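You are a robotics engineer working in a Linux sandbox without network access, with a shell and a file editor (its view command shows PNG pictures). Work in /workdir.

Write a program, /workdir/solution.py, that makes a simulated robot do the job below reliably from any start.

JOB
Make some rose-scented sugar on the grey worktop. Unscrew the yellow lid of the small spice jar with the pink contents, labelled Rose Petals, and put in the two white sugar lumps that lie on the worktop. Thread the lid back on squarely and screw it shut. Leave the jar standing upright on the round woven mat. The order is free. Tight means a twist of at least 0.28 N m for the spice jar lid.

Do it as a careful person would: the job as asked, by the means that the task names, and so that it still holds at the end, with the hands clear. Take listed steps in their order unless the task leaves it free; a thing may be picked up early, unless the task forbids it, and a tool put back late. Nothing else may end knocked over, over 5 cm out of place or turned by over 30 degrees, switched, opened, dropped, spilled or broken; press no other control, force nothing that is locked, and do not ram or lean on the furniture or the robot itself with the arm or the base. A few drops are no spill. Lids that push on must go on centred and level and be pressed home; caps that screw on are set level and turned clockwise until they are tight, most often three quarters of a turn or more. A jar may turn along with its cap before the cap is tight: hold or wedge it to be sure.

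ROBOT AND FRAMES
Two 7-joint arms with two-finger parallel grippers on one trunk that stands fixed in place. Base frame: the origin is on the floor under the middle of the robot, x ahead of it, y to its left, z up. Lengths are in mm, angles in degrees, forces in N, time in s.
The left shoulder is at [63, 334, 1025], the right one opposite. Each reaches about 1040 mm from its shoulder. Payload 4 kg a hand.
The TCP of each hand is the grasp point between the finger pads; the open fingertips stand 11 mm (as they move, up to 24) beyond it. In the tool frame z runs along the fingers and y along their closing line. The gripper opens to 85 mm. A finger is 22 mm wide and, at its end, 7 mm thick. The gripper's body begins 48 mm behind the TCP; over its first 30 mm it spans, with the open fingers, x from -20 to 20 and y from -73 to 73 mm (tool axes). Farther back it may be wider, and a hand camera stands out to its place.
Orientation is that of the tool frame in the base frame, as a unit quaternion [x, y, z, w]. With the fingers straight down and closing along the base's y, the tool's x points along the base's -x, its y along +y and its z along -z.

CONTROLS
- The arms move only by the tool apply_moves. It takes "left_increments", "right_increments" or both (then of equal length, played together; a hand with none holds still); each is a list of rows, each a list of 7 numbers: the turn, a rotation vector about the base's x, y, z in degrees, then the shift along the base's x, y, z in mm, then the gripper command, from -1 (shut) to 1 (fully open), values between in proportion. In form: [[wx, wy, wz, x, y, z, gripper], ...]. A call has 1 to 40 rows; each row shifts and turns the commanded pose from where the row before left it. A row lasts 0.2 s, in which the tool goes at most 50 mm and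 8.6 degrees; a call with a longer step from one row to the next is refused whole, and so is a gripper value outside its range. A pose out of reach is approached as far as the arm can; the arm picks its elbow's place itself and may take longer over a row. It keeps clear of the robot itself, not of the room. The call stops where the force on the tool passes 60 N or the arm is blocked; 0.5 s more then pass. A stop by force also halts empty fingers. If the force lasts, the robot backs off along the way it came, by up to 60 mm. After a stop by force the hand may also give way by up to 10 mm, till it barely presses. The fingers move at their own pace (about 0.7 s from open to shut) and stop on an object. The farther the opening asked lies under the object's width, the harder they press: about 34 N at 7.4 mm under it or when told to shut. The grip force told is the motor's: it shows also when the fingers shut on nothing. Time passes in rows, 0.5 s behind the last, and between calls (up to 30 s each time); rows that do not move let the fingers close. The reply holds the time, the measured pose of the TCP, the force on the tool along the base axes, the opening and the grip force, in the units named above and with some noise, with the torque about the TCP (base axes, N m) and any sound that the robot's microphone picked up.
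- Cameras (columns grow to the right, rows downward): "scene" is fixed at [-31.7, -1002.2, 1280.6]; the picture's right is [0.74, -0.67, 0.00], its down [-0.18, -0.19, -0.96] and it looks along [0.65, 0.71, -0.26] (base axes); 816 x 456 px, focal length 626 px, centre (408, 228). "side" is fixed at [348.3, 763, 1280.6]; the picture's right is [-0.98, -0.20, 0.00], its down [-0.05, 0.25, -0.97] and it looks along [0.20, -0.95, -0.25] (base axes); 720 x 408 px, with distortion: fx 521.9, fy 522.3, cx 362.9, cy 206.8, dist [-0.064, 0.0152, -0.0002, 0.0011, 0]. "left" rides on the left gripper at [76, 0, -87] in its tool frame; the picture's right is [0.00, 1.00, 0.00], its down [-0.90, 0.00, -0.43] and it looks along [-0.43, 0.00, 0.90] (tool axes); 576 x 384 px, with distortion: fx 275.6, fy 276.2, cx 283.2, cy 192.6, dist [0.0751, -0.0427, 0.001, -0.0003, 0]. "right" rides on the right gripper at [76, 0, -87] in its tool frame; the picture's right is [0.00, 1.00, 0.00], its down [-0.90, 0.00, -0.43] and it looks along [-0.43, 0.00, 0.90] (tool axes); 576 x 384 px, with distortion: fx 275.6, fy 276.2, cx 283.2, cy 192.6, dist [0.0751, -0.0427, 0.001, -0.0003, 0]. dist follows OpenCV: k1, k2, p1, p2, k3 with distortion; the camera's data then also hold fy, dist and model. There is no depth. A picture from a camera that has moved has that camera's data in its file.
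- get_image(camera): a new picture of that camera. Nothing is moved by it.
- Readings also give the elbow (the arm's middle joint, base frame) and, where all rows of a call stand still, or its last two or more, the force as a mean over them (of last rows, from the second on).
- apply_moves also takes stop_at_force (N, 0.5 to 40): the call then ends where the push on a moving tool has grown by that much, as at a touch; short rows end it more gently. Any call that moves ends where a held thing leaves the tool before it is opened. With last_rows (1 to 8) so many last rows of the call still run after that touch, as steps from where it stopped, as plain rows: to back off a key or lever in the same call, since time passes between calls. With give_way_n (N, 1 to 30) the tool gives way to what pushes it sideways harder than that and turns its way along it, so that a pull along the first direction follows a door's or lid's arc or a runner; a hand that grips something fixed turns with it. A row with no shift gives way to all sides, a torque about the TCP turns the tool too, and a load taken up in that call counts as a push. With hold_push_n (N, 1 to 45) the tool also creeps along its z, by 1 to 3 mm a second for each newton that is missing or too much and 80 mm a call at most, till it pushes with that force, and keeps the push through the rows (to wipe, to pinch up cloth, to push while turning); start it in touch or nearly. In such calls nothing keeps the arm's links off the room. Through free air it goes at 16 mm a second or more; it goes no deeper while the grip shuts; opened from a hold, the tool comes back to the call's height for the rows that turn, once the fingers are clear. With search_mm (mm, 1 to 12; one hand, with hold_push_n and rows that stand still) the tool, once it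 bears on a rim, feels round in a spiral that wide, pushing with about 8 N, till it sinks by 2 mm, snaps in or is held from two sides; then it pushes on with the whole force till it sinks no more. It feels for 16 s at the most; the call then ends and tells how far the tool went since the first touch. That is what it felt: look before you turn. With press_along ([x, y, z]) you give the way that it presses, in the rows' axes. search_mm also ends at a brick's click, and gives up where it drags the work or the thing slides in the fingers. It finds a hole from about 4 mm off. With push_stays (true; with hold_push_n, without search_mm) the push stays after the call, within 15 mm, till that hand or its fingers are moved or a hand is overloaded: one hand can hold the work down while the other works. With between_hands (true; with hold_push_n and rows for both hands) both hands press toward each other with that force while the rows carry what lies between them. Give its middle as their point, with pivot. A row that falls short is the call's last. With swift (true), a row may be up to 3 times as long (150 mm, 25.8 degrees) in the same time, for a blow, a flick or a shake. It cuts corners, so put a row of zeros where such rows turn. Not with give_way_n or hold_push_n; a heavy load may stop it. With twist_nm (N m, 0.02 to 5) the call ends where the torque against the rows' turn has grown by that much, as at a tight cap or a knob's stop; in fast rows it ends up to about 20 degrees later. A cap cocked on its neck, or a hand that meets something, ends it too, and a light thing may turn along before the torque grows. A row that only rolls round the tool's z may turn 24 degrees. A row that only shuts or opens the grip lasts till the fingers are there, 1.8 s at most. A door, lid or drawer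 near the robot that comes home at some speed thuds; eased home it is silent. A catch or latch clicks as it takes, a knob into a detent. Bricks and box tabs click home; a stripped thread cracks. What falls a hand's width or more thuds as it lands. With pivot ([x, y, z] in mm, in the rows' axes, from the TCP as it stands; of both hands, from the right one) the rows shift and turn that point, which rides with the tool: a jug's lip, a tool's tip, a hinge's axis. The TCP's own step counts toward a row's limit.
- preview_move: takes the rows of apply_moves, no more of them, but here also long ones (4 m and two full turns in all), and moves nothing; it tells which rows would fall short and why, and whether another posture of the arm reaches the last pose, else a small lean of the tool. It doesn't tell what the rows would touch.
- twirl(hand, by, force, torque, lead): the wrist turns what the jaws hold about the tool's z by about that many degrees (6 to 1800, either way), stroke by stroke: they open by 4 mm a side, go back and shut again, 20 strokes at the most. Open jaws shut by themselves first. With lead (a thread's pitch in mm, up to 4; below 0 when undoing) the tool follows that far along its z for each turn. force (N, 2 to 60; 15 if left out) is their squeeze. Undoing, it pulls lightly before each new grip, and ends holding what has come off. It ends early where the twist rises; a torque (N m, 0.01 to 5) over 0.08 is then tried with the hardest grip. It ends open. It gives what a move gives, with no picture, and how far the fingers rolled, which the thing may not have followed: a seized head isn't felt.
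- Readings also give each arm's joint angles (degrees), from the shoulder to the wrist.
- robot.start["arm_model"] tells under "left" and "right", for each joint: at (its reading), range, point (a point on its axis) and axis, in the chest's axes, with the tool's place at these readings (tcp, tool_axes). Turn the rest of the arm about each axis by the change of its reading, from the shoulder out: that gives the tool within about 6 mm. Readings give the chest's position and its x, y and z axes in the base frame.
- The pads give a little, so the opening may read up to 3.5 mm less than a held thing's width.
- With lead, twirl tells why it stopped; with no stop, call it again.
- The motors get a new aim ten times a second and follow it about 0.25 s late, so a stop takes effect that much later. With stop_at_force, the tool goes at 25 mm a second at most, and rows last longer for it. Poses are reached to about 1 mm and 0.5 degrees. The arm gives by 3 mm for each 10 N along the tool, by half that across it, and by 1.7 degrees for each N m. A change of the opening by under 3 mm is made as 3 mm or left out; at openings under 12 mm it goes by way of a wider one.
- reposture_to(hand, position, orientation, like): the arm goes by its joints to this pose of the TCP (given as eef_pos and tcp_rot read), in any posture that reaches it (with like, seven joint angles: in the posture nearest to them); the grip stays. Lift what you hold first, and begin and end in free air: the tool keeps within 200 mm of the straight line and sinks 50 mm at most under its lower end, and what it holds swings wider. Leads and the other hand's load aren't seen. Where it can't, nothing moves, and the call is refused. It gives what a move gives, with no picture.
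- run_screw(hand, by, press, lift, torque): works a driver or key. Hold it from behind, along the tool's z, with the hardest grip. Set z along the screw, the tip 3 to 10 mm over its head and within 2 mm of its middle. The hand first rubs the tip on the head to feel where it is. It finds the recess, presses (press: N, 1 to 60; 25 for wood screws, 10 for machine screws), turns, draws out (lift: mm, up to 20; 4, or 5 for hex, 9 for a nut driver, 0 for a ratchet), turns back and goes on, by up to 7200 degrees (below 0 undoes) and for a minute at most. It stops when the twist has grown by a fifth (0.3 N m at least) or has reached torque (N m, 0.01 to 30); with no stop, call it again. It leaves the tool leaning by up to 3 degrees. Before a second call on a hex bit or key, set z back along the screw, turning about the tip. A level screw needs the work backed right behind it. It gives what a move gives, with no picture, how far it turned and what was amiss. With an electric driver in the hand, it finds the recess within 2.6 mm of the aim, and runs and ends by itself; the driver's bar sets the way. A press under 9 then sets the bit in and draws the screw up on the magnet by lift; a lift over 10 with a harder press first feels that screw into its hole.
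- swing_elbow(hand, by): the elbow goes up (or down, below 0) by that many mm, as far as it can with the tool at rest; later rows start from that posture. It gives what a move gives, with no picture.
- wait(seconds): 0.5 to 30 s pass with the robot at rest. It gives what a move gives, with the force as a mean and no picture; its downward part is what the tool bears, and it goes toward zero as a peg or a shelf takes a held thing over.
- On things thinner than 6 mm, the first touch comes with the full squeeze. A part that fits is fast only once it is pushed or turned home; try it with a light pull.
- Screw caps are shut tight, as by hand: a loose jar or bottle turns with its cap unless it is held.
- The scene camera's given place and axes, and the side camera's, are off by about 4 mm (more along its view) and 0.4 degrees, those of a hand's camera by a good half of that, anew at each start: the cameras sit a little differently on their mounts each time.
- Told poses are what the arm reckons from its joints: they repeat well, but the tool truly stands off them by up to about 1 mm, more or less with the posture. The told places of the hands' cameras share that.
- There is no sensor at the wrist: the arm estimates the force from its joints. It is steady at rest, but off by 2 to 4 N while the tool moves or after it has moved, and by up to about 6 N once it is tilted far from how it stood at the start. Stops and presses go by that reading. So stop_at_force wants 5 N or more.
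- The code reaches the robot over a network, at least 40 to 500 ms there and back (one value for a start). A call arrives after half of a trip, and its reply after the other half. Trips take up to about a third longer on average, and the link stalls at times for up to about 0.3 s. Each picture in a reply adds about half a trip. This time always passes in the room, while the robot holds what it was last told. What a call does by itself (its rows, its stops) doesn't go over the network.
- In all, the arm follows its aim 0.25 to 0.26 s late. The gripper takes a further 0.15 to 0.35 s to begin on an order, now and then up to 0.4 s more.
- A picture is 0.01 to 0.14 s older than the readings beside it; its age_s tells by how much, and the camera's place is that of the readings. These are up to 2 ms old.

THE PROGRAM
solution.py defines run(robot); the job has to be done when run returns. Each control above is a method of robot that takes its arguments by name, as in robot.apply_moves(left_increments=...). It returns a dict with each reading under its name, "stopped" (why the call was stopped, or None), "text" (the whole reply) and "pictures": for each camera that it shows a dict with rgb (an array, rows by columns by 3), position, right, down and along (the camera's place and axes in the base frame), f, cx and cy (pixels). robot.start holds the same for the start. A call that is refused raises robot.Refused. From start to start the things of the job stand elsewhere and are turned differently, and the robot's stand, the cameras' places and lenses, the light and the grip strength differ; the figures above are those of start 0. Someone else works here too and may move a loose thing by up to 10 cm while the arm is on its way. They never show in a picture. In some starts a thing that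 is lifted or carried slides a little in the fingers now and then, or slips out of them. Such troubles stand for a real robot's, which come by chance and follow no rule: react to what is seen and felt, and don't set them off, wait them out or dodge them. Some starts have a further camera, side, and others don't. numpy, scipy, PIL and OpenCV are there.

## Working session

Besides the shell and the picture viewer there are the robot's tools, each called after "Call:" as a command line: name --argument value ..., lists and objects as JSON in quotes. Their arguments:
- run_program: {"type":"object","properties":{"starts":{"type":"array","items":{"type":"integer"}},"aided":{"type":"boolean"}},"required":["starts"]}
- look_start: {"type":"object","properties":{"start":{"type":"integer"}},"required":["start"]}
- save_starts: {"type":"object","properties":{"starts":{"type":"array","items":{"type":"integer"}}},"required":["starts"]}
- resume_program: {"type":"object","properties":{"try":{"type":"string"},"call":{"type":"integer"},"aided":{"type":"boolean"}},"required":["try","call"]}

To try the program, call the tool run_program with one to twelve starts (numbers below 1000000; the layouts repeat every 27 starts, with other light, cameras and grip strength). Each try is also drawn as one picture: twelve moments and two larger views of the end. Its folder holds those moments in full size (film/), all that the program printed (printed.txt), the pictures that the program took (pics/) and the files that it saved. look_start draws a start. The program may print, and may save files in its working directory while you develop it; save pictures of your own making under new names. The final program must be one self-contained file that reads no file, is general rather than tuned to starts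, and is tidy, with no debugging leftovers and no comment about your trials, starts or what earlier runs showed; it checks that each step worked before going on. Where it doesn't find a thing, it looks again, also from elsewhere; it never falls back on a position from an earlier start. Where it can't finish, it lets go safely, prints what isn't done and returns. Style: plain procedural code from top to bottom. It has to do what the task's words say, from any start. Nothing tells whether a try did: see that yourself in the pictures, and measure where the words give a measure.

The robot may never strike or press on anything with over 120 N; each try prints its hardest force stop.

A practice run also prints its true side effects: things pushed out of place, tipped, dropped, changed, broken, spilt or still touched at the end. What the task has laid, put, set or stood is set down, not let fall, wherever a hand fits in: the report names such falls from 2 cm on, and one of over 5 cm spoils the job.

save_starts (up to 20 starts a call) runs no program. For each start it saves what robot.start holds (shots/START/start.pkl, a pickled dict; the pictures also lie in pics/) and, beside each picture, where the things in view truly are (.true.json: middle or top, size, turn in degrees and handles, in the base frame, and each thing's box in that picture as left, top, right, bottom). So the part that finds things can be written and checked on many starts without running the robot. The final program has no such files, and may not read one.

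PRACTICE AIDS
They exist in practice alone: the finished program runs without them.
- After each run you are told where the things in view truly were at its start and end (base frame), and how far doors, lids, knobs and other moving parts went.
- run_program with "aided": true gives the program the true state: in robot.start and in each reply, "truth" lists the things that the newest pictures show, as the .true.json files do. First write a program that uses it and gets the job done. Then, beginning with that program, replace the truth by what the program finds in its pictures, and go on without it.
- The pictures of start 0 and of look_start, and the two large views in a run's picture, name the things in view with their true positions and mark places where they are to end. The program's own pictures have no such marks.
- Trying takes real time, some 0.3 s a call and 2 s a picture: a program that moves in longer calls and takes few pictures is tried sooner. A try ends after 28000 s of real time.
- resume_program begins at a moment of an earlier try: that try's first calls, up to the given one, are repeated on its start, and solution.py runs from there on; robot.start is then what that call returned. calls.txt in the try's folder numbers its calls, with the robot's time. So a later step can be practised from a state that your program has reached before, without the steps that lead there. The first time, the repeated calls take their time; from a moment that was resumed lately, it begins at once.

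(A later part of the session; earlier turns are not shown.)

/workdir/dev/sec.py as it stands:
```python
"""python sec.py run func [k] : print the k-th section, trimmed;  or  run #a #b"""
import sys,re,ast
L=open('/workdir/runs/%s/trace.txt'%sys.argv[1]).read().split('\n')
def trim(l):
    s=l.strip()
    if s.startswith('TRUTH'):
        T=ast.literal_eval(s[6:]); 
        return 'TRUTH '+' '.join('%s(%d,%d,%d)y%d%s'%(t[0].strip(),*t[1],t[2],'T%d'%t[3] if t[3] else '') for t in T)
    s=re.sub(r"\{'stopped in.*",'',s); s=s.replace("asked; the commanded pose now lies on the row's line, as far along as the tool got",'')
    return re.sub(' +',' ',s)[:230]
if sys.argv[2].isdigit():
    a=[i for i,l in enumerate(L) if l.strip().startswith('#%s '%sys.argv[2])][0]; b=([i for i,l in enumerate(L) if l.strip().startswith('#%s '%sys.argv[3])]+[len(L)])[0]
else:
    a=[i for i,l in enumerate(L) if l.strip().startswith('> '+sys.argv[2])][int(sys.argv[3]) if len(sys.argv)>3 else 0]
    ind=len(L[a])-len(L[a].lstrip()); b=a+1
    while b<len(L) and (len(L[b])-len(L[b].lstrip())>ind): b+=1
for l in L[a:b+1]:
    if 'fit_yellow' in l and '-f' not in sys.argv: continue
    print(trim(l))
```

```bash
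cd /workdir/dev; sed -n 420,800p main.py
```

```text
# ---------------------------------------------------------------- finding things

def foot_of(camera, point, height):
    """Where a thing stands if its part at this height is seen in line with the point."""
    ray = point - camera["position"]
    return grounded(point + ray * (grounded(point)[2] + height - point[2]) / ray[2])


def fit_yellow(camera, kind, place, span):
    """Fit the edges of a thing's yellow part; returns its place and the share that fits."""
    upper, outer = [], []
    for radius, top, height in YELLOW_WALLS[kind]:
        edge = place + top * UP + radius * AROUND
        wall_shows = ((camera["position"] - edge) * AROUND).sum(1, keepdims=True) > 0
        upper.append(edge)
        outer.append(edge - wall_shows * height * UP)
    outward = np.tile(AROUND, (2 * len(upper), 1))
    shift, falls = fit_outline(camera, "warm", np.vstack(upper + outer), outward, span)
    return place + shift, np.mean(falls.reshape(2, -1).max(0) > 0.04)


def pink_share(camera, jar):
    """How much of the jar's near side looks pink."""
    facing = AROUND[AROUND @ (camera["position"] - jar) >= 0]
    heights = np.arange(8, 58, 4)[:, None, None]
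    return seen_at(camera, "pink", jar + 20 * facing + heights * UP).mean()


def lies_low(camera, lid):
    """Whether a lid looks no larger than a loose one would: those on jars are nearer."""
    rings = lid + LID_HEIGHT * UP + np.array([15, 24, 42])[:, None, None] * AROUND
    inside, beside, ground = np.median(seen_at(camera, "warm", rings), axis=1)
    return inside > 0.2 and beside - ground < 0.22 * (inside - ground)


def find_yellow(camera, kind, expected, reach=180):
    """The place of the shut jar, the open jar or the loose lid, or None."""
    _, top, height = YELLOW_WALLS[kind][0]
    points = patch(expected, reach, top - height / 2)
    if kind == "open jar":
        warm = seen_at(camera, "warm", points)
        beside = np.maximum(mean_within(warm, 7.5, 5), mean_within(warm, 14, 12))
        cells, span = peaks(mean_within(warm, 10.7, 8.8) - beside, 0.04), 5
    else:
        cells, span = peaks(mean_within(seen_at(camera, "yellow", points), 13), 0.15), 12
    guesses = [foot_of(camera, points[cell], top - height / 2) for cell in cells]
    found = []
    for guess in guesses + [expected]:
        place, share = fit_yellow(camera, kind, guess, (span, span, 0))
        is_ours = lies_low(camera, place) if kind == "lid" else pink_share(camera, place) > 0.12
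        if share > 0.78 and (is_ours or apart(place, expected) < 12):
            found.append((share - apart(place, expected) / 2000, place))
    return max(found, key=lambda item: item[0])[1] if found else None


def find_lying_jar(camera):
    """The place under the waist of a jar that lies on its side and its lid's heading, or None."""
    points = patch(middle_of(camera), 450, JAR_RADIUS)
    pink, yellow = (seen_at(camera, layer, points) for layer in ("pink", "yellow"))
    bodies, lids = peaks(mean_within(pink, 22), 0.08)[:1], peaks(mean_within(yellow, 13), 0.1)
    pairs = [(points[body], points[lid]) for body in bodies for lid in lids]
    body, lid = min(pairs, key=lambda pair: apart(*pair), default=(None, None))
    if body is None or apart(body, lid) > 110:
        return None
    body = foot_of(camera, points[(pink > 0.5) & (apart(points, body) < 60)].mean(0), JAR_RADIUS)
    lid = foot_of(camera, points[(yellow > 0.5) & (apart(points, lid) < 35)].mean(0), JAR_RADIUS)
    yaw = direction(body, lid)
    return grounded(lid - (SHUT_HEIGHT - 9 - WAIST_HEIGHT) * heading(yaw)), yaw


def find_mat(cameras):
    """The middle of the straw-coloured disc, or None."""
    straw = np.max([seen_at(camera, "straw", GRID + MAT_HEIGHT * UP) for camera in cameras], 0)
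    bare = np.max([seen_at(camera, "bare", GRID) for camera in cameras], 0)
    radius = MAT_RADIUS / CELL
    score = mean_within(straw - bare, radius) - 0.55 * mean_within(straw - bare, 1.25 * radius, radius)
    cells = peaks(score, 0.6)
    return GRID[cells[0]] if cells else None


def fit_lump(camera, place):
    """Fit the outline of a lump's top; returns its contrast, its place and its yaw."""
    fits = []
    along = np.tile(np.linspace(-6.5, 6.5, 6), 4)[:, None]
    for yaw in range(0, 90, 6):
        outward = heading(yaw + np.repeat([0, 90, 180, 270], 6))
        points = place + LUMP_HEIGHT * UP + LUMP_HALF * outward + along * np.cross(UP, outward)
        shift, falls = fit_outline(camera, "grey", points, outward, (5, 5, 0), slack=1.2)
        fits.append((np.exp(np.log(np.clip(falls, 0.005, 0.5)).mean()), place + shift, yaw))
    return max(fits, key=lambda fit: fit[0])


def find_lumps(camera, middle, reach):
    """Small white squares that stand out from the worktop or the mat: score, place and yaw."""
    points = patch(middle, reach, LUMP_HEIGHT)
    grey, tint, bare, straw, pink = (seen_at(camera, layer, points)
                                     for layer in ("grey", "tint", "bare", "straw", "pink"))
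    ground = bare
    if SCENE["mat"] is not None:
        ground = bare + straw * (apart(points, SCENE["mat"]) < MAT_RADIUS + 10)
    alone = np.clip(2 * mean_within(ground, 20) - 0.5, 0, 1) * (1 - mean_within(bare, 5))
    lighter = (ndimage.minimum_filter(grey, footprint=ring_mask(2))
               - ndimage.percentile_filter(grey, 65, footprint=ring_mask(6.2, 5.2)))
    white = (mean_within(tint, 3) < 0.22) & (grey > 0.55) & (mean_within(pink, 13) < 0.02)
    lumps = []
    for cell in peaks(cv2.GaussianBlur(lighter * alone * white, (0, 0), 1), 0.01):
        contrast, place, yaw = fit_lump(camera, foot_of(camera, points[cell], LUMP_HEIGHT))
        if contrast * alone[cell] > 0.06:
            lumps.append((contrast * alone[cell], place, yaw))
    return lumps


def distinct_lumps(lumps, least):
    """The places of the lumps with such a score, each once, the clearest first."""
    places = []
    for score, place, _ in sorted(lumps, key=lambda lump: -lump[0]):
        if score > least and all(apart(place, other) > 16 for other in places + SCENE["not lumps"]):
            places.append(place)
    return places


def overviews(hands):
    """Look over the worktop from one place after another; yields the pictures of each round."""
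    for view in VIEWS:
        cameras = []
        for hand in hands:
            travel(hand, mirrored(hand, *view))
            cameras.append(look(hand))
            if view[1] < 250:
                rest(hand)
        yield cameras


def middle_of(camera):
    return foot_of(camera, camera["position"] + camera["along"], 0)


def search(kind, hand):
    """Look for the jar or the lid, from here and then all over; stand the jar up if it lies."""
    hands = list(filter(is_free, [hand, OTHER[hand]]))
    for cameras in itertools.chain([[look(hand)]], overviews(hands)):
        for camera in cameras:
            place = find_yellow(camera, kind, middle_of(camera), 550)
            if place is not None:
                return place
            lying = kind == "shut jar" and len(hands) == 2 and find_lying_jar(camera)
            if lying:
                return stand_jar_up(lying[0])
    raise RuntimeError(f"the {kind} is nowhere to be seen")


def distance_from(blocked):
    return CELL * (ndimage.distance_transform_edt(~blocked) - ndimage.distance_transform_edt(blocked))


def map_room(cameras):
    """Note how far each place is from the other tall things, and from those or the front edge."""
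    free = np.max([seen_at(camera, "bare", GRID) for camera in cameras], 0) > 0.5
    free |= (apart(GRID, SCENE["mat"]) < MAT_RADIUS + 22) | (apart(GRID, SCENE["jar"]) < 48)
    lids = np.max([seen_at(camera, "yellow", GRID + 84 * UP) for camera in cameras], 0)
    blocked = ndimage.binary_opening(~free, ring_mask(36 / CELL)) | (~free & (mean_within(lids, 4) > 0.1))
    SCENE["room"] = distance_from(blocked)
    SCENE["headroom"] = distance_from(blocked & np.logical_or.accumulate(free))


def survey(lump_count):
    """Find the mat, the jar and the lumps, looking from more places while any is missing."""
    cameras, lumps, jar = [], [], None
    for newest in overviews(SHOULDERS):
        cameras += newest
        SCENE["mat"] = find_mat(cameras)
        for camera in newest:
            lumps += find_lumps(camera, middle_of(camera), 500)
            if jar is None:
                jar = find_yellow(camera, SCENE["jar kind"], middle_of(camera), 550)
        complete = jar is not None and SCENE["mat"] is not None
        if complete and len(cameras) >= 4 and len(distinct_lumps(lumps, 0.1)) >= lump_count:
            break
    if not complete:
        raise RuntimeError("the jar or the mat is nowhere to be seen")
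    SCENE["jar"] = grounded(jar)
    SCENE["lumps"] = distinct_lumps(lumps, 0.1) or distinct_lumps(lumps, 0)[:lump_count]
    map_room(cameras)


def home_in(hand, kind, pose_for, opening=OPEN):
    """Hover by the jar or the lid until it is seen where it was expected; returns its place."""
    name = kind.split()[-1]
    for _ in range(6):
        expected = SCENE[name]
        if is_free(OTHER[hand]):
            rest(OTHER[hand])
        travel(hand, within_reach(hand, pose_for(expected)), opening)
        place = find_yellow(look(hand), kind, expected)
        if place is not None and apart(place, expected) < 8:
            SCENE[name] = place
            return place
        lift(hand)
        SCENE[name] = search(kind, hand) if place is None else place
    raise RuntimeError(f"the {kind} cannot be made out from close by")


# ---------------------------------------------------------------- planning

def outside(values, low, high=np.inf):
    return np.maximum(low - values, 0) + np.maximum(values - high, 0)


def cheapest(cost):
    return grounded(GRID[np.unravel_index(np.argmin(cost), cost.shape)])


def strain(twister, places):
    """How badly places suit this hand to work from above and the other one from the side."""
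    above, beside = (apart(places, SHOULDERS[hand]) for hand in (twister, OTHER[twister]))
    return 10 * (outside(above, 420, 620) + outside(beside, 630, 940)) + 0.2 * outside(above, 420, 570)


def mat_cost(places):
    return 0.4 * apart(places, SCENE["mat"])


def jar_cost(places):
    """How badly places suit the jar, which wants flat and free ground near the mat's middle."""
    off = apart(places, SCENE["mat"])
    cost = 0.1 * off + outside(off, 0, 35) + 3 * outside(read_map("room", places), 80)
    cost += 1000 * ((off > MAT_RADIUS - 45) & (off < MAT_RADIUS + 45))
    return cost + sum(3 * outside(apart(places, lump), 115) for lump in SCENE["lumps"])


def work_cost(places):
    """How badly places suit both hands to work on the jar."""
    return jar_cost(places) + np.minimum(strain("left", places), strain("right", places))


def choose_twister():
    return min(SHOULDERS, key=lambda hand: strain(hand, SCENE["jar"]))


def spare_spot(hand, things):
    """A free place for the hand to lay something, clear of the things and the holding hand."""
    jar, twister = SCENE["jar"], choose_twister()
    holding_hand = jar - 150 * heading(bearing(OTHER[hand], jar))
    cost = 0.2 * apart(GRID, jar) + 3 * outside(apart(GRID, SHOULDERS[hand]), 400, 610)
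    cost += 3 * outside(apart(GRID, SHOULDERS[twister]), 0, 800)
    cost += 3 * outside(SCENE["room"], 80) + 5 * outside(apart(GRID, SCENE["mat"]), MAT_RADIUS + 50)
    cost += 3 * outside(apart(GRID, jar), 150) + 2 * outside(apart(GRID, holding_hand), 220)
    for thing in things:
        cost += 3 * outside(apart(GRID, thing), 85)
    return cheapest(cost)


def low_way(start, goal):
    """The corners of a way on which the jar passes beside all tall things, or None."""
    detours = [start + length * heading(yaw) for length in (80, 160) for yaw in range(0, 360, 20)]
    detours.sort(key=lambda via: apart(start, via) + apart(via, goal))
    for corners in [[goal]] + [[via, goal] for via in detours]:
        line = np.vstack([np.linspace(a, b, 60) for a, b in zip([start] + corners, corners)])
        room = read_map("room", line)
        if np.all(room > np.minimum(JAR_RADIUS + 22, room[0] - 3 + 0.3 * apart(line, start))):
            return corners
    return None


def crowding(pose, jar_stands=True):
    """How far the hand at this pose would reach into the jar or other tall things."""
    corners = pose[:3] + rotation_of(pose).apply(HAND_CORNERS)
    corners = corners[corners[:, 2] < WORKTOP + 105]
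    into_jar = outside(apart(corners, SCENE["jar"]), JAR_RADIUS + 12).max()
    return outside(read_map("headroom", corners), 5).max() + 3 * jar_stands * into_jar


def lump_grip(place, yaw, tilt):
    """The pose in which the fingertips hold the upper part of a lump."""
    return aim(place + 10.5 * UP, 20, yaw, tilt)


def over_mouth(hand, tilt, gap):
    """The pose that holds a lump upright, so far above the jar's rim."""
    return lump_grip(SCENE["jar"] + (RIM_HEIGHT + gap) * UP, bearing(hand, SCENE["jar"]), tilt)


def plan_lump_grip(hands, place, lump_yaw):
    """The hand and pose that take a lump by two faces and can also hold it over the jar."""
    plans = []
    for hand in hands:
        straight = bearing(hand, place)
        for turn in (lump_yaw - straight + 45) % 90 - 45 + np.array([-90, 0, 90]):
            for tilt in range(0, 50, 3):
                pose = lump_grip(place, straight + turn, tilt)
                if in_reach(hand, backed(pose, 45)) and in_reach(hand, over_mouth(hand, tilt, 45)):
                    cost = tilt + 0.15 * abs(turn) + 0.01 * apart(place, SHOULDERS[hand])
                    plans.append((cost + crowding(pose), hand, pose))
    return min(plans, key=lambda plan: plan[0])[1:] if plans else (None, None)


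def plan_lid_grip(hand, lid):
    """The pose in which the hand can take a loose lid wherever it lies, or None."""
    plans = []
    for turn, tilt in itertools.product(range(-135, 136, 15), range(0, 43, 6)):
        pose = lump_grip(lid + 0.02 * tilt * UP, bearing(hand, lid) + turn, tilt)
        if in_reach(hand, backed(pose, 45)):
            plans.append((tilt + 0.15 * abs(turn) + crowding(pose), pose))
    return min(plans, key=lambda plan: plan[0])[1] if plans else None


def plan_lying_grip(place, lid_yaw):
    """The hand and pose that take a lying jar by its waist, and whether they can stand it up."""
    plans = []
    for hand, yaw, tilt, bank in itertools.product(SHOULDERS, (lid_yaw, lid_yaw + 180),
                                                   range(-40, 41, 10), range(-24, 25, 12)):
        pose = aim(place + JAR_RADIUS * UP, 16, yaw, tilt, bank)
        turn = abs((yaw - bearing(hand, place) + 180) % 360 - 180)
        stands = yaw == lid_yaw and tilt <= -20
        if turn < 150 - tilt and in_reach(hand, raised(pose, CARRY_GAP + 15)):
            cost = abs(tilt) + abs(bank) + 0.1 * turn - 60 * stands + 3 * crowding(pose, False)
            plans.append((cost, hand, pose, stands))
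    if not plans:
        raise RuntimeError("the jar has rolled out of reach")
    return min(plans, key=lambda plan: plan[0])[1:]


# ---------------------------------------------------------------- carrying the jar

def jar_grip(hand, jar, tilt):
    """The pose that holds the shut jar by its lid."""
    return aim(jar + (SHUT_HEIGHT - 6) * UP, 15, bearing(hand, jar), tilt)


def jar_tilt(hand, jar):
    """How far the hand must lean to reach the jar and keep off what stands behind it."""
    least_tilt = np.interp(apart(jar, SHOULDERS[hand]), [600, 800], [0, 35])
    return most_upright(hand, jar + (SHUT_HEIGHT + 25) * UP, 50, least_tilt)[4]


def carry_jar(hand, start, goal, grip_at):
    """Carry the jar to just above the goal: low where there is room, else over the top."""
    corners = low_way(start, goal)
    if corners is None:
        way = [start + 118 * UP, goal + 118 * UP, goal + CARRY_GAP * UP]
    else:
        way = [corner + CARRY_GAP * UP for corner in [start] + corners]
    width = reading(hand, "width")
    for place in way:
        pose = within_reach(hand, grip_at(place))
        arrived = move(hand, pose, speed=150)
        if not holds(hand, width):
            return False
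        if not arrived and not move(hand, pose, speed=100):
            raise RuntimeError("the arm cannot carry the jar any farther")
    return holds(hand, width)


def turn_lying_jar(hand, place, pose, stands):
    """Carry the gripped jar to a free spot, and stand it there or lay it ready for that."""
    out_of_reach = outside(apart(GRID, SHOULDERS[hand]), 470, 620 if stands else 560)
    spot = cheapest(jar_cost(GRID) + 10 * out_of_reach)
    if not carry_jar(hand, place, spot, lambda at: shifted(pose, at - place + 10 * UP)):
        return
    yaw, tilt = bearing(hand, spot), pose[4]
    waist = spot + (WAIST_HEIGHT + CARRY_GAP) * UP
    halfway = yaw + ((pose[3] - yaw + 180) % 360 - 180) / 2
    turns = [(halfway, tilt), (yaw, tilt)]
    if stands:
        turns = [(halfway, 0), (yaw, 20), (yaw - 50 * SIDE[hand], 30), (yaw - 50 * SIDE[hand], tilt + 90)]
    for angles in turns:
        move(hand, within_reach(hand, aim(waist, 16, *angles)), speed=150)
        if not holds(hand, 2 * JAR_RADIUS):
            return
    lower(hand, waist[2] - spot[2] - (WAIST_HEIGHT - 8 if stands else JAR_RADIUS))


def stand_jar_up(place):
    """Set the shut jar, which lies about there, on its foot again; returns where it stands."""
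    hand = nearest_hand(place)
    for _ in range(10):
        rest(OTHER[hand])
        travel(hand, within_reach(hand, most_upright(hand, place + 40 * UP, 190, 20)))
        camera = look(hand)
        standing, lying = find_yellow(camera, "shut jar", place, 300), find_lying_jar(camera)
```

```bash
cd /workdir/dev; sed -n 800,1181p main.py
```

```text
        standing, lying = find_yellow(camera, "shut jar", place, 300), find_lying_jar(camera)
        if standing is not None or lying is None:
            return place if standing is None else standing
        moved, place = apart(lying[0], place) > 25, lying[0]
        best_hand, pose, stands = plan_lying_grip(*lying)
        if moved or best_hand != hand:
            hand = best_hand
            continue
        if move(hand, within_reach(hand, backed(pose, 150)), opening=66):
            move(hand, within_reach(hand, backed(pose, 45)), speed=150)
            creep(hand, pose)
            set_fingers(hand, 0)
            if holds(hand, 2 * JAR_RADIUS):
                turn_lying_jar(hand, place, pose, stands)
                place = grounded(backed(pose_of(hand), -16))
            let_go(hand, 66)
        swing(hand, rest_pose(hand))
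    raise RuntimeError("the fallen jar could not be stood up")


def bring_jar(cost_of):
    """Stand the shut jar where the cost is about lowest, following the mat if that is moved."""
    for _ in range(10):
        hand = nearest_hand(SCENE["jar"])
        place = home_in(hand, "shut jar", lambda at: most_upright(hand, at + 110 * UP, 140, 36))
        goal = cheapest(cost_of(GRID))
        if apart(place, goal) < 14 or cost_of(place) < cost_of(goal) + 16:
            return
        tilt = max(jar_tilt(hand, place), jar_tilt(hand, goal))
        grip_at = functools.partial(jar_grip, hand, tilt=tilt)
        place = home_in(hand, "shut jar", lambda at: raised(backed(grip_at(at), 40), 12), 64)
        if creep(hand, grip_at(place)):
            set_fingers(hand, 0)
        for _ in range(3):
            if not (holds(hand, 2 * LID_RADIUS) and carry_jar(hand, place, goal, grip_at)):
                break
            mat = find_mat([look(hand)])
            if mat is None or apart(mat, SCENE["mat"]) < 15:
                break
            SCENE["mat"] = mat
            place, goal = goal, cheapest(cost_of(GRID))
        SCENE["jar"] = grounded(backed(pose_of(hand), -15))
        if holds(hand, 2 * LID_RADIUS):
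            lower(hand, CARRY_GAP)
        let_go(hand, 64)
    raise RuntimeError("the jar could not be carried to its place")


# ---------------------------------------------------------------- opening and shutting

def side_grip(hand, jar):
    """The pose that holds the jar's body and leaves room for the other hand above it."""
    yaw = bearing(hand, jar)
    return aim(jar + 54 * UP - 8 * heading(yaw), 0, yaw, 76)


def lid_grip(hand, lid):
    return aim(lid + LID_HEIGHT * UP, 10, bearing(hand, lid), 0)


def hold_jar(hand):
    for _ in range(3):
        jar = home_in(hand, SCENE["jar kind"], lambda at: raised(backed(side_grip(hand, at), 50), 75))
        pose = side_grip(hand, jar)
        if move(hand, raised(backed(pose, 20), 30), speed=120) and creep(hand, pose):
            set_fingers(hand, 2 * JAR_RADIUS + 8)
            set_fingers(hand, 0)
            if holds(hand, 2 * JAR_RADIUS):
                return
        let_go(hand, OPEN)
    raise RuntimeError("the jar could not be held")


def grip_lid(hand, kind):
    """Take the lid from above, be it on the jar or loose."""
    under = (YELLOW_WALLS[kind][0][1] - LID_HEIGHT) * UP
    for _ in range(3):
        if kind == "lid":
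            home_in(hand, kind, lambda at: most_upright(hand, at, 165))
        place = home_in(hand, kind, lambda place: raised(lid_grip(hand, place + under), 40), 60)
        if creep(hand, lid_grip(hand, place + under)):
            set_fingers(hand, 0)
            if holds(hand, 2 * LID_RADIUS):
                return
        let_go(hand, 60)
    raise RuntimeError("the lid could not be gripped")


def unscrew(hand):
    """Turn the gripped lid until it is off its thread, and lift it."""
    for _ in range(3):
        reply = command("twirl", hand=hand, by=-720, force=40, torque=1.5, lead=-THREAD_LEAD)
        if "come off" in (reply["stopped"] or "") and shift_by(hand, 35 * UP, stop_at_force=15):
            unwind(hand)
            return
    raise RuntimeError("the lid does not come off")


def lay_lid_aside(hand, tilt=0):
    """Set the lid down on a free spot, and note if it has left the fingers before."""
    if holds(hand, 2 * LID_RADIUS):
        lift(hand)
        spot = spare_spot(hand, SCENE["lumps"])
        if move(hand, raised(lump_grip(spot, bearing(hand, spot), tilt), 130), speed=150):
            lower(hand, 130)
    SCENE["lid fell"] |= not holds(hand, 2 * LID_RADIUS)
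    SCENE["lid"] = grounded(backed(pose_of(hand), -20))
    let_go(hand, 64)


def open_jar():
    twister = choose_twister()
    hold_jar(OTHER[twister])
    grip_lid(twister, "shut jar")
    unscrew(twister)
    SCENE["jar kind"] = "open jar"
    lay_lid_aside(twister)
    let_go(OTHER[twister], OPEN)


def seat_lid(hand):
    """Set the held lid level on the jar's neck; True once it has sunk to the thread's start."""
    under = (SHUT_HEIGHT + THREAD_RISE - LID_HEIGHT) * UP
    hover = raised(lid_grip(hand, SCENE["jar"] + under), 40)
    shift_by(hand, (hover[2] - tcp(hand)[0][2]) * UP, speed=150)
    hover[:3] -= 22 * heading(hover[3])
    if not (holds(hand, 2 * LID_RADIUS) and move(hand, hover, speed=150)):
        return False
    camera = look(hand)
    jar = find_yellow(camera, "open jar", SCENE["jar"])
    if jar is None or not holds(hand, 2 * LID_RADIUS):
        return False
    SCENE["jar"] = jar
    centred = tcp(hand)[0] - (10 + LID_HEIGHT) * UP
    lid, _ = fit_yellow(camera, "lid", centred, (6, 6, 0))
    if apart(lid, centred) > 2.5:
        return False
    pose = lid_grip(hand, jar + under + centred - lid)
    move(hand, raised(pose, 20), speed=100)
    creep(hand, raised(pose, 16))
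    move(hand, raised(pose, -3), stop_at_force=TOUCH_N)
    if tcp(hand)[0][2] > pose[2] + 4:
        rows = {f"{hand}_increments": [[0, 0, 0, 0, 0, 0, -1]] * 2}
        command("apply_moves", **rows, hold_push_n=8, search_mm=5)
    return abs(tcp(hand)[0][2] - pose[2]) < 4 and holds(hand, 2 * LID_RADIUS)


def twist_between(twister):
    """The clockwise twist that the hands pass through the jar, as a mean of both wrists."""
    twists = []
    for _ in range(2):
        command("wait", seconds=0.5)
        holder = OTHER[twister]
        lever = tcp(holder)[0] - tcp(twister)[0]
        held = reading(holder, "wrist_torque") + np.cross(lever / 1000, reading(holder, "force"))
        twists.append((reading(twister, "wrist_torque")[2] - held[2]) / 2)
    return np.mean(twists)


def screw_tight(hand):
    """Screw the seated lid down; True if it ran the whole thread and then bears the twist."""
    reply = command("twirl", hand=hand, by=720, force=40, torque=TIGHT_NM, lead=THREAD_LEAD)
    set_fingers(hand, 2 * LID_RADIUS + 8)
    slack = twist_between(hand)
    set_fingers(hand, 0)
    if not reply["stopped"] or abs(reply["fingers rolled"]) < 200:
        return False
    for _ in range(20):
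        shift_by(hand, np.zeros(3), -2.5 * UP)
        if twist_between(hand) - slack > TIGHT_NM:
            return True
    return False


def lies_upside_down(hand, lid):
    """Feel with shut fingertips whether the lid is hollow on top."""
    on_top = aim(lid + LID_HEIGHT * UP, TIP_REACH, bearing(hand, lid), 0)
    move(hand, raised(on_top, 12), opening=0, speed=150)
    move(hand, raised(on_top, -10), stop_at_force=TOUCH_N)
    sunk = on_top[2] - tcp(hand)[0][2]
    lift(hand)
    set_fingers(hand, OPEN)
    return sunk > 6


def turn_lid_over(giver):
    """Pass the lid, fingertips to fingertips, to the other hand, which lays it down."""
    taker, middle = OTHER[giver], np.array([430, 0, SWING_HEIGHT + 60])
    give = aim(middle, 10 + LID_HEIGHT / 2, -90 * SIDE[giver], 90)
    take = aim(middle, 10 + LID_HEIGHT / 2, -90 * SIDE[taker], 90, 90 * SIDE[taker])
    grip_lid(giver, "lid")
    swing(giver, give)
    swing(taker, backed(take, 120))
    move(taker, backed(take, 30), opening=60)
    if holds(giver, 2 * LID_RADIUS) and creep(taker, take):
        set_fingers(taker, 0)
    keeper = taker if holds(taker, 2 * LID_RADIUS) else giver
    set_fingers(OTHER[keeper], 60)
    move(OTHER[keeper], backed(give if keeper == taker else take, 120))
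    for hand in (OTHER[keeper], keeper):
        swing(hand, rest_pose(hand))
    lay_lid_aside(keeper)


def ready_lid(twister):
    """See that the lid lies flat and right side up, where the twister can take it squarely."""
    for _ in range(8):
        hand = OTHER[twister] if plan_lid_grip(twister, SCENE["lid"]) is None else twister
        lid = home_in(hand, "lid", lambda at: most_upright(hand, at + 20 * UP, 150))
        handy = (apart(lid, SHOULDERS[twister]) < 640 and apart(lid, SCENE["jar"]) > 135
                 and apart(lid, SCENE["mat"]) > MAT_RADIUS + 35
                 and apart(lid, backed(side_grip(OTHER[twister], SCENE["jar"]), 150)) > 170)
        if not handy:
            pose = plan_lid_grip(hand, lid)
            if pose is not None and move(hand, within_reach(hand, backed(pose, 130)), opening=56):
                if move(hand, backed(pose, 40), speed=150) and creep(hand, pose):
                    set_fingers(hand, 0)
                lay_lid_aside(hand, pose[4])
        elif hand == twister:
            upside_down = SCENE["lid fell"] and lies_upside_down(hand, lid)
            SCENE["lid fell"] = False
            if not upside_down:
                return
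            turn_lid_over(hand)
    raise RuntimeError("the lid could not be laid ready")


def shut_jar():
    twister = choose_twister()
    for _ in range(5):
        ready_lid(twister)
        hold_jar(OTHER[twister])
        grip_lid(twister, "lid")
        seated = seat_lid(twister)
        if seated and screw_tight(twister):
            SCENE["jar kind"] = "shut jar"
            let_go(twister, 60)
            unwind(twister)
        else:
            if seated:
                unscrew(twister)
            lay_lid_aside(twister)
        rest(twister)
        let_go(OTHER[twister], OPEN)
        if SCENE["jar kind"] == "shut jar":
            return
    raise RuntimeError("the lid could not be screwed on")


# ---------------------------------------------------------------- the sugar

def lump_near(hand, expected, reach):
    """The place and yaw of the lump that the hand's camera sees about there, or None."""
    lumps = [lump for lump in find_lumps(look(hand), expected, reach + 50) if apart(lump[1], expected) < reach]
    return max(lumps, key=lambda lump: lump[0] / (60 + apart(lump[1], expected)))[1:] if lumps else None


def pick_lump(place):
    """Take the lump that was seen at the place; returns the hand and its tilt, or None."""
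    hand = plan_lump_grip(SHOULDERS, place, 0)[0] or nearest_hand(place)
    for _ in range(4):
        rest(OTHER[hand])
        hover = most_upright(hand, place + 20 * UP, 150)
        travel(hand, hover)
        lump = lump_near(hand, place, 130)
        if lump is None:
            SCENE["not lumps"].append(place)
            return None
        moved, place = apart(lump[0], place) > 20, lump[0]
        best_hand, pose = plan_lump_grip(SHOULDERS, *lump)
        if pose is None:
            return None
        if moved or best_hand != hand:
            hand = best_hand
            continue
        move(hand, (hover + backed(pose, 130)) / 2, opening=40)
        lump = move(hand, backed(pose, 42), speed=150) and lump_near(hand, place, 8)
        if lump and creep(hand, shifted(pose, lump[0] - place)):
            set_fingers(hand, 0)
            if holds(hand, 2 * LUMP_HALF):
                return hand, pose[4]
            set_fingers(hand, 40)
        move(hand, hover, speed=150)
    return None


def mouth_is_clear(hand, pose):
    """Look into the jar: nothing white may have stayed on its rim or in its neck."""
    move(hand, pose, opening=OPEN)
    camera = look(hand)
    mouth = patch(SCENE["jar"], 8, RIM_HEIGHT - 8)
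    return seen_at(camera, "pink", mouth).mean() > 0.5


def drop_lump(hand, tilt):
    """Lower the held lump into the jar's mouth and let go; True if it went in."""
    lift(hand)
    for _ in range(4):
        expected = SCENE["jar"]
        hover = over_mouth(hand, tilt, 45)
        hover[:3] -= 15 * heading(hover[3])
        if holds(hand, 2 * LUMP_HALF):
            move(hand, hover, speed=180)
        if not holds(hand, 2 * LUMP_HALF):
            return False
        jar = find_yellow(look(hand), "open jar", expected)
        if jar is None:
            break
        SCENE["jar"] = jar
        if apart(jar, expected) < 8 and move(hand, over_mouth(hand, tilt, 14), speed=100):
            creep(hand, over_mouth(hand, tilt, 8))
            move(hand, over_mouth(hand, tilt, 8.5 * np.sin(np.radians(tilt)) - 4), stop_at_force=TOUCH_N)
            held = holds(hand, 2 * LUMP_HALF)
            if ROBOT["readings"]["stopped"]:
                shift_by(hand, 2 * UP)
            let_go(hand, 28)
            return held and mouth_is_clear(hand, hover)
    spot = spare_spot(hand, SCENE["lumps"] + [SCENE["lid"]])
    move(hand, raised(lump_grip(spot, bearing(hand, spot), tilt), 130), speed=150)
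    put_down(hand, 130)
    return False


def add_lumps():
    """Put lumps into the jar until two are in and none is left lying; returns how many are in."""
    count = 0
    for _ in range(10):
        if not SCENE["lumps"]:
            for hand in sorted(SHOULDERS, key=lambda hand: apart(tcp(hand)[0], SCENE["jar"])):
                rest(hand)
            survey(max(0, 2 - count))
            if not SCENE["lumps"]:
                break
        grip = pick_lump(SCENE["lumps"].pop(0))
        if grip is not None:
            count = min(count, 1) + drop_lump(*grip)
    return count


# ---------------------------------------------------------------- the job

def leave_on_mat():
    for _ in range(3):
        survey(0)
        if apart(SCENE["jar"], SCENE["mat"]) < 48:
            return
        bring_jar(mat_cost)
    raise RuntimeError("the jar does not stay on the mat")


def clear_hands():
    """Set down whatever is carried, let go, and take both hands away, the upper one first."""
    for hand in sorted(SHOULDERS, key=lambda hand: -tcp(hand)[0][2]):
        if ROBOT["opening"][hand] == 0 and reading(hand, "width") > 8 and tilt_of(hand) < 65:
            shift_by(hand, (WORKTOP + 20 - tcp(hand)[0][2]) * UP, stop_at_force=TOUCH_N)
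        if tcp(hand)[0][2] < CLEAR_HEIGHT - 5 or ROBOT["opening"][hand] == 0:
            let_go(hand, min(OPEN, reading(hand, "width") + 22))
        move(hand, rest_pose(hand))


def run(robot):
    ROBOT.update(robot=robot, readings=robot.start, opening=dict.fromkeys(SHOULDERS, OPEN))
    ROBOT["mount"] = {hand: mount_of(hand, robot.start["pictures"][hand]) for hand in SHOULDERS}
    SCENE.update({"mat": None, "jar": None, "jar kind": "shut jar", "lid fell": False, "not lumps": []})
    to_do = ["open the jar", "put both lumps in", "screw the lid tight", "leave the jar on the mat"]
    try:
        for hand in sorted(SHOULDERS, key=lambda hand: -abs(tcp(hand)[0][1])):
            reposture(hand, mirrored(hand, *VIEWS[0]))
        survey(2)
        bring_jar(work_cost)
        open_jar()
        to_do.remove("open the jar")
        if add_lumps() == 2:
            to_do.remove("put both lumps in")
        shut_jar()
        to_do.remove("screw the lid tight")
        leave_on_mat()
        to_do.remove("leave the jar on the mat")
    except (RuntimeError, robot.Refused) as trouble:
        print(f"Stopped: {trouble}.")
    clear_hands()
    print(f"Not done: {'; '.join(to_do)}." if to_do else "The job is done.")
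```

```bash
cd /workdir/dev; cat wrap.py; cat inject.py; cat mkinj.py; cat ed.py; cat ev.py; cat s.sh; ls ../tries 2>/dev/null | tail -8; ls ..
```

```text
# ======== development wrapper
import pickle as _pk, time as _tm, traceback as _tb
_LOG=[]; _CAMS=[]; _DEPTH=[0]; _N=[0]
np.set_printoptions(suppress=True,precision=1,linewidth=250)
def _s(v):
    if isinstance(v,dict): return 'cam%s'%v.get('n','')
    if callable(v): return getattr(v,'__name__','f')
    if isinstance(v,(list,tuple)): return '('+', '.join(_s(x) for x in v)+')'
    if isinstance(v,(float,np.floating)): return '%.2f'%v
    return str(v)
def _log(*a): _LOG.append('  '*_DEPTH[0]+' '.join(str(x) for x in a))
def _trace(name,enter=True):
    f=globals()[name]
    def g(*a,**k):
        if enter: _log('>',name,_s(a),'t=%.0f'%ROBOT['readings']['time'])
        _DEPTH[0]+=1
        try: r=f(*a,**k)
        finally: _DEPTH[0]-=1
        if r is not None or not enter: _log('<',name,'' if enter else _s(a),'=',_s(r))
        if name=='survey': _log('SCENE',{k:_s(v) for k,v in SCENE.items() if 'room' not in k}); _CAMS.append({'scene':dict(SCENE)})
        return r
    g.__name__=name; globals()[name]=g
for _n in 'survey search home_in bring_jar carry_jar hold_jar grip_lid unscrew lay_lid_aside open_jar seat_lid screw_tight shut_jar pick_lump drop_lump add_lumps leave_on_mat clear_hands put_down turn_lid_over stand_jar_up turn_lying_jar ready_lid lies_upside_down'.split():
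    if _n in globals(): _trace(_n)
for _n in 'find_yellow find_mat find_lumps fit_yellow work_spot spare_spot mouth_is_clear low_way find_lying_jar plan_lying_grip plan_lid_grip plan_lump_grip twist_between'.split():
    if _n in globals(): _trace(_n,False)
_command=command; _look=look; _run=run; _move=move
def move(hand,pose,**k):
    r=_move(hand,pose,**k)
    if not r: _log('!SHORT',hand,pose,'rest',*way_to(hand,pose))
    return r
def command(control,**k):
    r=_command(control,**k); _N[0]+=1
    hs=[h for h in('left','right') if h+'_increments' in k or k.get('hand')==h or control=='wait']
    ex={a:b for a,b in r.items() if a not in _KEYS and 'mean force' not in a and 'allow a turn' not in a}
    for h in hs:
        e=tcp(h)[1].as_euler('ZYX',degrees=True)
        _log('#%d'%_N[0],control[:5],h[0],'%.1f'%r['time'],reading(h,'eef_pos'),'y%.1f t%.1f'%(e[0],-e[1]),'w%.1f/%.0f'%(r[h+'_width'],r[h+'_gripper_force']),'F',reading(h,'force'),'Tz',r[h+'_wrist_torque'][2],'q',reading(h,'joint angles').round().astype(int),('STOP '+r['stopped'].replace('the force on the tool changed by as much as was','TOUCH').replace('stopped in ','')) if r['stopped'] else '',ex or '')
    return r
def look(hand):
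    c=_look(hand); _N[0]+=1; c['n']=_N[0]
    _CAMS.append({k:c[k] for k in('n','position','right','down','along','f','fy','cx','cy','dist') if k in c}|{'hand':hand,'tcp':tcp(hand)[0],'R':tcp(hand)[1].as_matrix(),'mat':SCENE['mat']})
    _log('#%d look'%_N[0],hand,'cal',ROBOT['mount'][hand]['position']-ROBOT['mount'][hand]['error'])
    return c
def run(robot):
    global _KEYS; _KEYS=set(robot.start)|{'truth','stopped','text','pictures'}
    if 'truth' in robot.start:
        gi=robot.get_image
        def get_image(**k):
            r=gi(**k); _log('TRUTH',[(t['name'][-4:],t['centre'],t['yaw'],t['tilt']) for t in r['truth'] if t['name'] in('spice jar','spice jar lid','sugar lump','woven table mat') and 'yaw' in t]); return r
        try: robot.get_image=get_image
        except Exception as e: print(e)
    try: _run(robot)
    except Exception: _log(_tb.format_exc()); print(_tb.format_exc()[-600:])
    print('t=%.0f'%ROBOT['readings']['time'])
    open('trace.txt','w').write('\n'.join(_LOG)+'\n'); _pk.dump(_CAMS,open('cams.pkl','wb'))
# ======== own test faults (development only)
_TODO=[]; _o={n:globals()[n] for n in('bring_jar','carry_jar','lay_lid_aside','drop_lump','shut_jar','seat_lid','grip_lid')}
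def _want(name):
    for t in _TODO[0]:
        if t.split('/')[0]==name:
            _TODO[0].remove(t); _log('INJECT',t); return [float(x) for x in t.split('/')[1:]] or [0]
def bring_jar(g):
    if not _TODO: _TODO.append(_TESTS[min(_TESTS,key=lambda k:np.linalg.norm(np.array(k)-[*SCENE['mat'][:2],*SCENE['jar'][:2]]))])
    return _o['bring_jar'](g)
def carry_jar(hand,start,goal,grip_at):
    w=_want('tip')
    if not w: return _o['carry_jar'](hand,start,goal,grip_at)
    p=grounded(start+w[0]*(goal-start)); _o['carry_jar'](hand,start,p,grip_at); lower(hand,26); set_fingers(hand,70)
    lift(hand,1030); d=heading(w[1]); t=grip_at(p)[4]; y=bearing(hand,p)
    move(hand,within_reach(hand,aim(p-45*d+115*UP,24,y,t)),opening=0); move(hand,aim(p-45*d+84*UP,24,y,t)); move(hand,aim(p+22*d+84*UP,24,y,t),speed=100)
    return False
def lay_lid_aside(hand,tilt=0):
    w=_want('liddrop')
    if w:
        spot=spare_spot(hand,SCENE['lumps']); p=SCENE['jar']+w[0]*(spot-SCENE['jar']); move(hand,raised(lump_grip(p,bearing(hand,p),w[1]),130)); set_fingers(hand,60); set_fingers(hand,0)
    return _o['lay_lid_aside'](hand,tilt)
def drop_lump(hand,tilt):
    w=_want('lumpdrop')
    if w:
        lift(hand); p=pose_of(hand); q=over_mouth(hand,tilt,45); move(hand,p+w[0]*(q-p)); set_fingers(hand,30); set_fingers(hand,0)
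    return _o['drop_lump'](hand,tilt)
def shut_jar():
    if _want('flip'): turn_lid_over(choose_twister()); SCENE['lid fell']=True
    return _o['shut_jar']()
def seat_lid(hand):
    w=_want('lidtilt')
    if w:
        p=pose_of(hand); c=p[:3]-17*UP; set_fingers(hand,54); move(hand,aim(c+1.5*UP+w[1]*heading(p[3]),17,p[3],w[0])); set_fingers(hand,0)
    w=_want('seatdrop')
    if w:
        lift(hand); p=pose_of(hand); q=raised(lid_grip(hand,SCENE['jar']),121); move(hand,p+w[0]*(q-p)); set_fingers(hand,60); set_fingers(hand,0)
    return _o['seat_lid'](hand)
"""python mkinj.py start:scenario ... -> solution.py = main + own test faults + wrapper (development only)"""
import sys; from util import *
T={}
for a in sys.argv[1:]:
    s,sc=a.split(':'); m=[t for t in truth(int(s)%27) if t['name']=='woven table mat'][0]['centre']; j=[t for t in truth(int(s)%27) if t['name']=='spice jar'][0]['centre']; T[(*m[:2],*j[:2])]=sc.split(',')
open('/workdir/solution.py','w').write(open('main.py').read()+'\n\n_TESTS=%r\n'%T+open('inject.py').read()+open('wrap.py').read())
def edit(*pairs,f='/workdir/dev/main.py'):
    s=open(f).read()
    for a,b in zip(pairs[::2],pairs[1::2]):
        assert s.count(a)==1,(s.count(a),a)
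        s=s.replace(a,b)
    open(f,'w').write(s)
def func(name,new,f='/workdir/dev/main.py'):
    s=open(f).read(); i=s.index('def '+name+'('); j=s.find('\n\n\n',i); j=len(s)-1 if j<0 else j
    open(f,'w').write(s[:i]+new.strip('\n')+s[j:] if new else s[:i]+s[j+3:])
"""short digest of traces: python ev.py 011 [start]"""
import sys,glob,re
for d in sorted(glob.glob('/workdir/runs/%s_start%s'%(sys.argv[1],sys.argv[2] if len(sys.argv)>2 else '*')),key=lambda d:int(d.split('start')[-1])):
    out=[]
    try: L=open(d+'/trace.txt').read().split('\n')
    except: continue
    for l in L:
        s=l.strip()
        m=re.match(r'> (\w+) (.*) t=(\d+)',s)
        if m and m[1] in('survey','search','carry_jar','hold_jar','grip_lid','unscrew','pick_lump','drop_lump','seat_lid','screw_tight','lay_lid_aside','stand_jar_up','turn_lid_over','turn_lying_jar','ready_lid','lies_upside_down'):
            out.append(m[1].split('_')[0]+('' if m[2][1] not in 'lr' else m[2][1].upper()))
        elif s.startswith('INJECT'): out.append('<<'+s[7:]+'>>')
        elif s.startswith('!SHORT'): out.append('!S')
        elif 'heard' in s: out.append('[%s %s]'%(s.split()[0],re.search(r"'heard': ([^,}]*)",s)[1]))
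        elif 'STOP' in s and 'TOUCH' not in s and 'twirl' not in s: out.append('[%s %s]'%(s.split()[0],s.split('STOP')[1][-95:][:40]))
        elif s.startswith('<') and s.endswith('= False'): out.append('F')
    print(d.split('/')[-1],' '.join(out),'|',open(d+'/printed.txt').read().replace('\n',' ')[-130:])
python /workdir/dev/sec.py "$@" | grep -v ' look ' | sed 's/F \[.*\] Tz [-0-9.]* //; s/\(jar\|lid\)([0-9,-]*,9\(35\|76\))y-\(69\|81\)//g; s/mat([^ ]*//' | cut -c1-160
dev
pics
runs
shots
solution.py
start0
```

```bash
cd /workdir/dev; python ev.py 014; sh s.sh 014_start116 pick_lump 1 | head -60
```

```text
014_start108 survey carryR holdL gripR unscrewR layR pick dropL pick dropR survey <<flip>> turnR gripR | Stopped: it found no way there; nothing moved. Not done: screw the lid tight; leave the jar on the mat. t=270 
014_start111 survey carryR holdR gripL unscrewL layL pick dropR <<lumpdrop/0.7>> [#64 'thud'] F pick dropL survey pick dropL survey <<flip>> turnL gripL [#142 'thud'] [#143 'thud'] !S | , pose), **options) Stopped: it found no way there; nothing moved. Not done: screw the lid tight; leave the jar on the mat. t=339 
014_start116 survey carryR holdR gripL unscrewL layL <<liddrop/0.4/30>> [#46 'thud'] pick dropR pick !S !S !S !S !S !S !S survey pick !S !S !S !S !S !S !S !S survey pick dropL !S !S survey readyL searchL | Stopped: the lid is nowhere to be seen. Not done: screw the lid tight; leave the jar on the mat. t=405 
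014_start125 survey carryR <<tip/1/20>> F search stand turnL carryL carryR holdL gripR unscrewR layR pick dropR pick dropR survey readyR holdL gripR seatR <<lidtilt/9/0>> !S [#176 t sank and bears again, or is held from ] F layR readyR holdL gripR seatR screwR survey | The job is done. t=540 
014_start127 survey carryR holdL gripR unscrewR layR pick dropL <<lumpdrop/0.9>> [#63 'thud'] F pick dropR survey pick dropR survey readyR holdL gripR seatR <<seatdrop/0.7>> F layR readyR searchL layR liesR turnR gripR | Stopped: it found no way there; nothing moved. Not done: screw the lid tight; leave the jar on the mat. t=370 
014_start132 survey carryR holdL gripR unscrewR layR <<liddrop/0.8/50>> [#43 'thud'] pick dropR <<lumpdrop/0.3>> [#62 'thud'] F pick dropR survey pick dropR survey readyR searchL liesR turnR gripR | Stopped: it found no way there; nothing moved. Not done: screw the lid tight; leave the jar on the mat. t=279 
> pick_lump ([755.5 106.4 890. ]) t=173
< plan_lump_grip (cam, [755.5 106.4 890. ], 0) = (left, [751.4 106.4 920.1 0. 12. 0. ])
#73 apply r 177.2 [ 539.9 -504.9 1139.7] y-19.8 t14.9 w85.2/0 q [-3 17 25 73 -9 78 7]
#74 apply l 180.5 [ 725.5 116.4 1056.5] y-17.4 t12.0 w85.2/0 q [17 51 -2 26 2 91 -1]
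TRUTH jar(571,40,943)y-15  lump(570,40,909)y-146 lump(755,105,897)y-169 lid(755,69,897)y-165T180 
< find_lumps (cam75, [755.5 106.4 890. ], 180) = ((0.29, [755.2 104.4 890. ], 12))
< plan_lump_grip (cam, [755.2 104.4 890. ], 12) = (left, [751.2 103.5 920.1 12. 12. 0. ])
#76 apply l 182.6 [ 726.2 107.2 1052.6] y-3.0 t11.8 w40.0/0 q [ 20 53 1 22 2 93 -16]
#77 apply l 184.7 [742.2 101.7 960.4] y11.8 t11.9 w40.0/0 q [ 22 56 5 32 3 81 -32]
TRUTH jar(571,40,943)y-15  lump(570,40,909)y-146 lump(755,105,897)y-169 lid(755,69,897)y-165T180 
< find_lumps (cam78, [755.2 104.4 890. ], 58) = ((0.23, [755.3 104.4 890. ], 12))
#79 apply l 187.6 [752.3 103.2 924.7] y12.3 t12.4 w40.3/0 q [ 22 58 5 36 2 76 -33]
!SHORT left [751.2 103.5 920.1 12. 12. 0. ] rest [-1.1 0.3 -4.6] [ 0.2 0.5 -0.2]
#80 apply l 189.8 [ 725. 116.3 1052.4] y-17.9 t11.6 w40.0/0 q [17 52 -3 26 2 91 0]
!SHORT left [ 725.8 116. 1056.7 -17.8 12. 0. ] rest [ 0.8 -0.3 4.3] [ 0. -0.4 0.1]
#81 apply l 191.4 [ 720.4 115.8 1055.5] y-18.0 t14.0 w84.9/0 q [17 47 -3 35 3 84 -1]
TRUTH jar(571,40,943)y-15  lump(570,40,909)y-146 lump(755,105,897)y-169 lid(755,69,897)y-165T180 
< find_lumps (cam82, [755.2 104.4 890. ], 180) = ((0.30, [755.2 104.5 890. ], 12))
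< plan_lump_grip (cam, [755.2 104.5 890. ], 12) = (left, [751.2 103.6 920.1 12. 12. 0. ])
#83 apply l 193.5 [ 723. 106.2 1051.4] y-3.0 t13.3 w40.3/0 q [ 20 50 1 30 3 88 -17]
#84 apply l 195.6 [742.3 102.1 961. ] y11.9 t11.6 w40.3/0 q [ 22 57 4 32 2 82 -32]
TRUTH jar(571,40,943)y-15  lump(570,40,909)y-146 lump(755,105,897)y-169 lid(755,69,897)y-165T180 
< find_lumps (cam85, [755.2 104.5 890. ], 58) = ((0.22, [755.4 105.2 890. ], 12))
#86 apply l 198.5 [752.9 104.7 924.4] y11.9 t12.4 w40.9/0 q [ 22 58 4 36 3 75 -32]
!SHORT left [751.4 104.3 920.1 12. 12. 0. ] rest [-1.5 -0.4 -4.3] [0.4 0.5 0.2]
#87 apply l 200.8 [ 719.5 115. 1051. ] y-17.6 t13.8 w40.3/0 q [17 47 -4 36 3 84 -2]
!SHORT left [ 720.7 115.6 1055.5 -18. 14. 0. ] rest [1.2 0.6 4.5] [-0.3 -0.1 -0.4]
#88 apply l 202.4 [ 721.1 116.4 1056.1] y-18.1 t13.9 w85.2/0 q [17 48 -4 34 3 85 -1]
TRUTH jar(571,40,943)y-15  lump(570,40,909)y-146 lump(755,105,897)y-169 lid(755,69,897)y-166T180 
< find_lumps (cam89, [755.2 104.5 890. ], 180) = ((0.30, [755.4 104.8 890. ], 12))
< plan_lump_grip (cam, [755.4 104.8 890. ], 12) = (left, [751.4 103.9 920.1 12. 12. 0. ])
#90 apply l 204.4 [ 722.6 106.8 1050.8] y-3.1 t13.1 w40.3/0 q [ 20 50 0 30 3 88 -17]
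#91 apply l 206.5 [742.8 102.6 961.4] y11.9 t11.9 w40.3/0 q [ 22 56 4 32 3 81 -32]
TRUTH jar(571,40,943)y-15  lump(570,40,909)y-146 lump(755,105,897)y-169 lid(755,69,897)y-166T180 
< find_lumps (cam92, [755.4 104.8 890. ], 58) = ((0.25, [755.3 104.8 890. ], 12))
#93 apply l 209.5 [751.5 102.7 925.4] y12.3 t11.9 w40.3/0 q [ 22 59 4 34 3 77 -33] STOP row 2 (left hand): TOUCH 
!SHORT left [751.3 103.9 920.1 12. 12. 0. ] rest [-0.2 1.2 -5.3] [-0.2 -0.1 -0.4]
#94 apply l 211.8 [ 720.6 116.1 1055.6] y-18.2 t14.2 w40.3/0 q [17 47 -4 35 3 84 -1]
#95 apply l 213.6 [ 720.7 115. 1055.2] y-17.9 t14.1 w85.2/0 q [17 47 -4 35 3 84 -1]
TRUTH jar(571,40,943)y-15  lump(570,40,909)y-146 lump(755,105,897)y-169 lid(756,69,897)y-166T180 
< find_lumps (cam96, [755.4 104.8 890. ], 180) = ((0.30, [754.9 104.2 890. ], 12))
< plan_lump_grip (cam, [754.9 104.2 890. ], 12) = (left, [750.9 103.3 920.1 12. 12. 0. ])
#97 apply l 215.7 [ 723.3 107. 1051.1] y-2.9 t12.7 w40.3/0 q [ 20 51 0 27 4 90 -17]
#98 apply l 217.7 [741.2 101.2 961.2] y11.9 t12.2 w40.3/0 q [ 22 56 4 34 4 80 -33]
TRUTH jar(571,40,943)y-15  lump(570,40,909)y-146 lump(755,105,897)y-169 lid(756,69,897)y-166T180 
< find_lumps (cam99, [754.9 104.2 890. ], 58) = ((0.21, [755.3 104.8 890. ], 12))
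#100 apply l 220.6 [752.4 104.4 925. ] y12.0 t12.2 w40.3/1 q [ 22 58 3 35 3 76 -32]
!SHORT left [751.2 103.9 920.1 12. 12. 0. ] rest [-1.2 -0.5 -4.9] [0.3 0.3 0. ]
#101 apply l 222.9 [ 720.6 116. 1050.7] y-17.9 t14.0 w40.3/0 q [17 47 -4 36 4 83 -1]
!SHORT left [ 720.9 116. 1055.5 -17.9 14. 0. ] rest [ 0.3 -0. 4.8] [-0.2 0.1 -0.1]
#102 apply l 226.2 [ 539.4 504.3 1140.3] y19.9 t14.9 w85.2/0 q [-15 16 7 72 -3 77 2]
```

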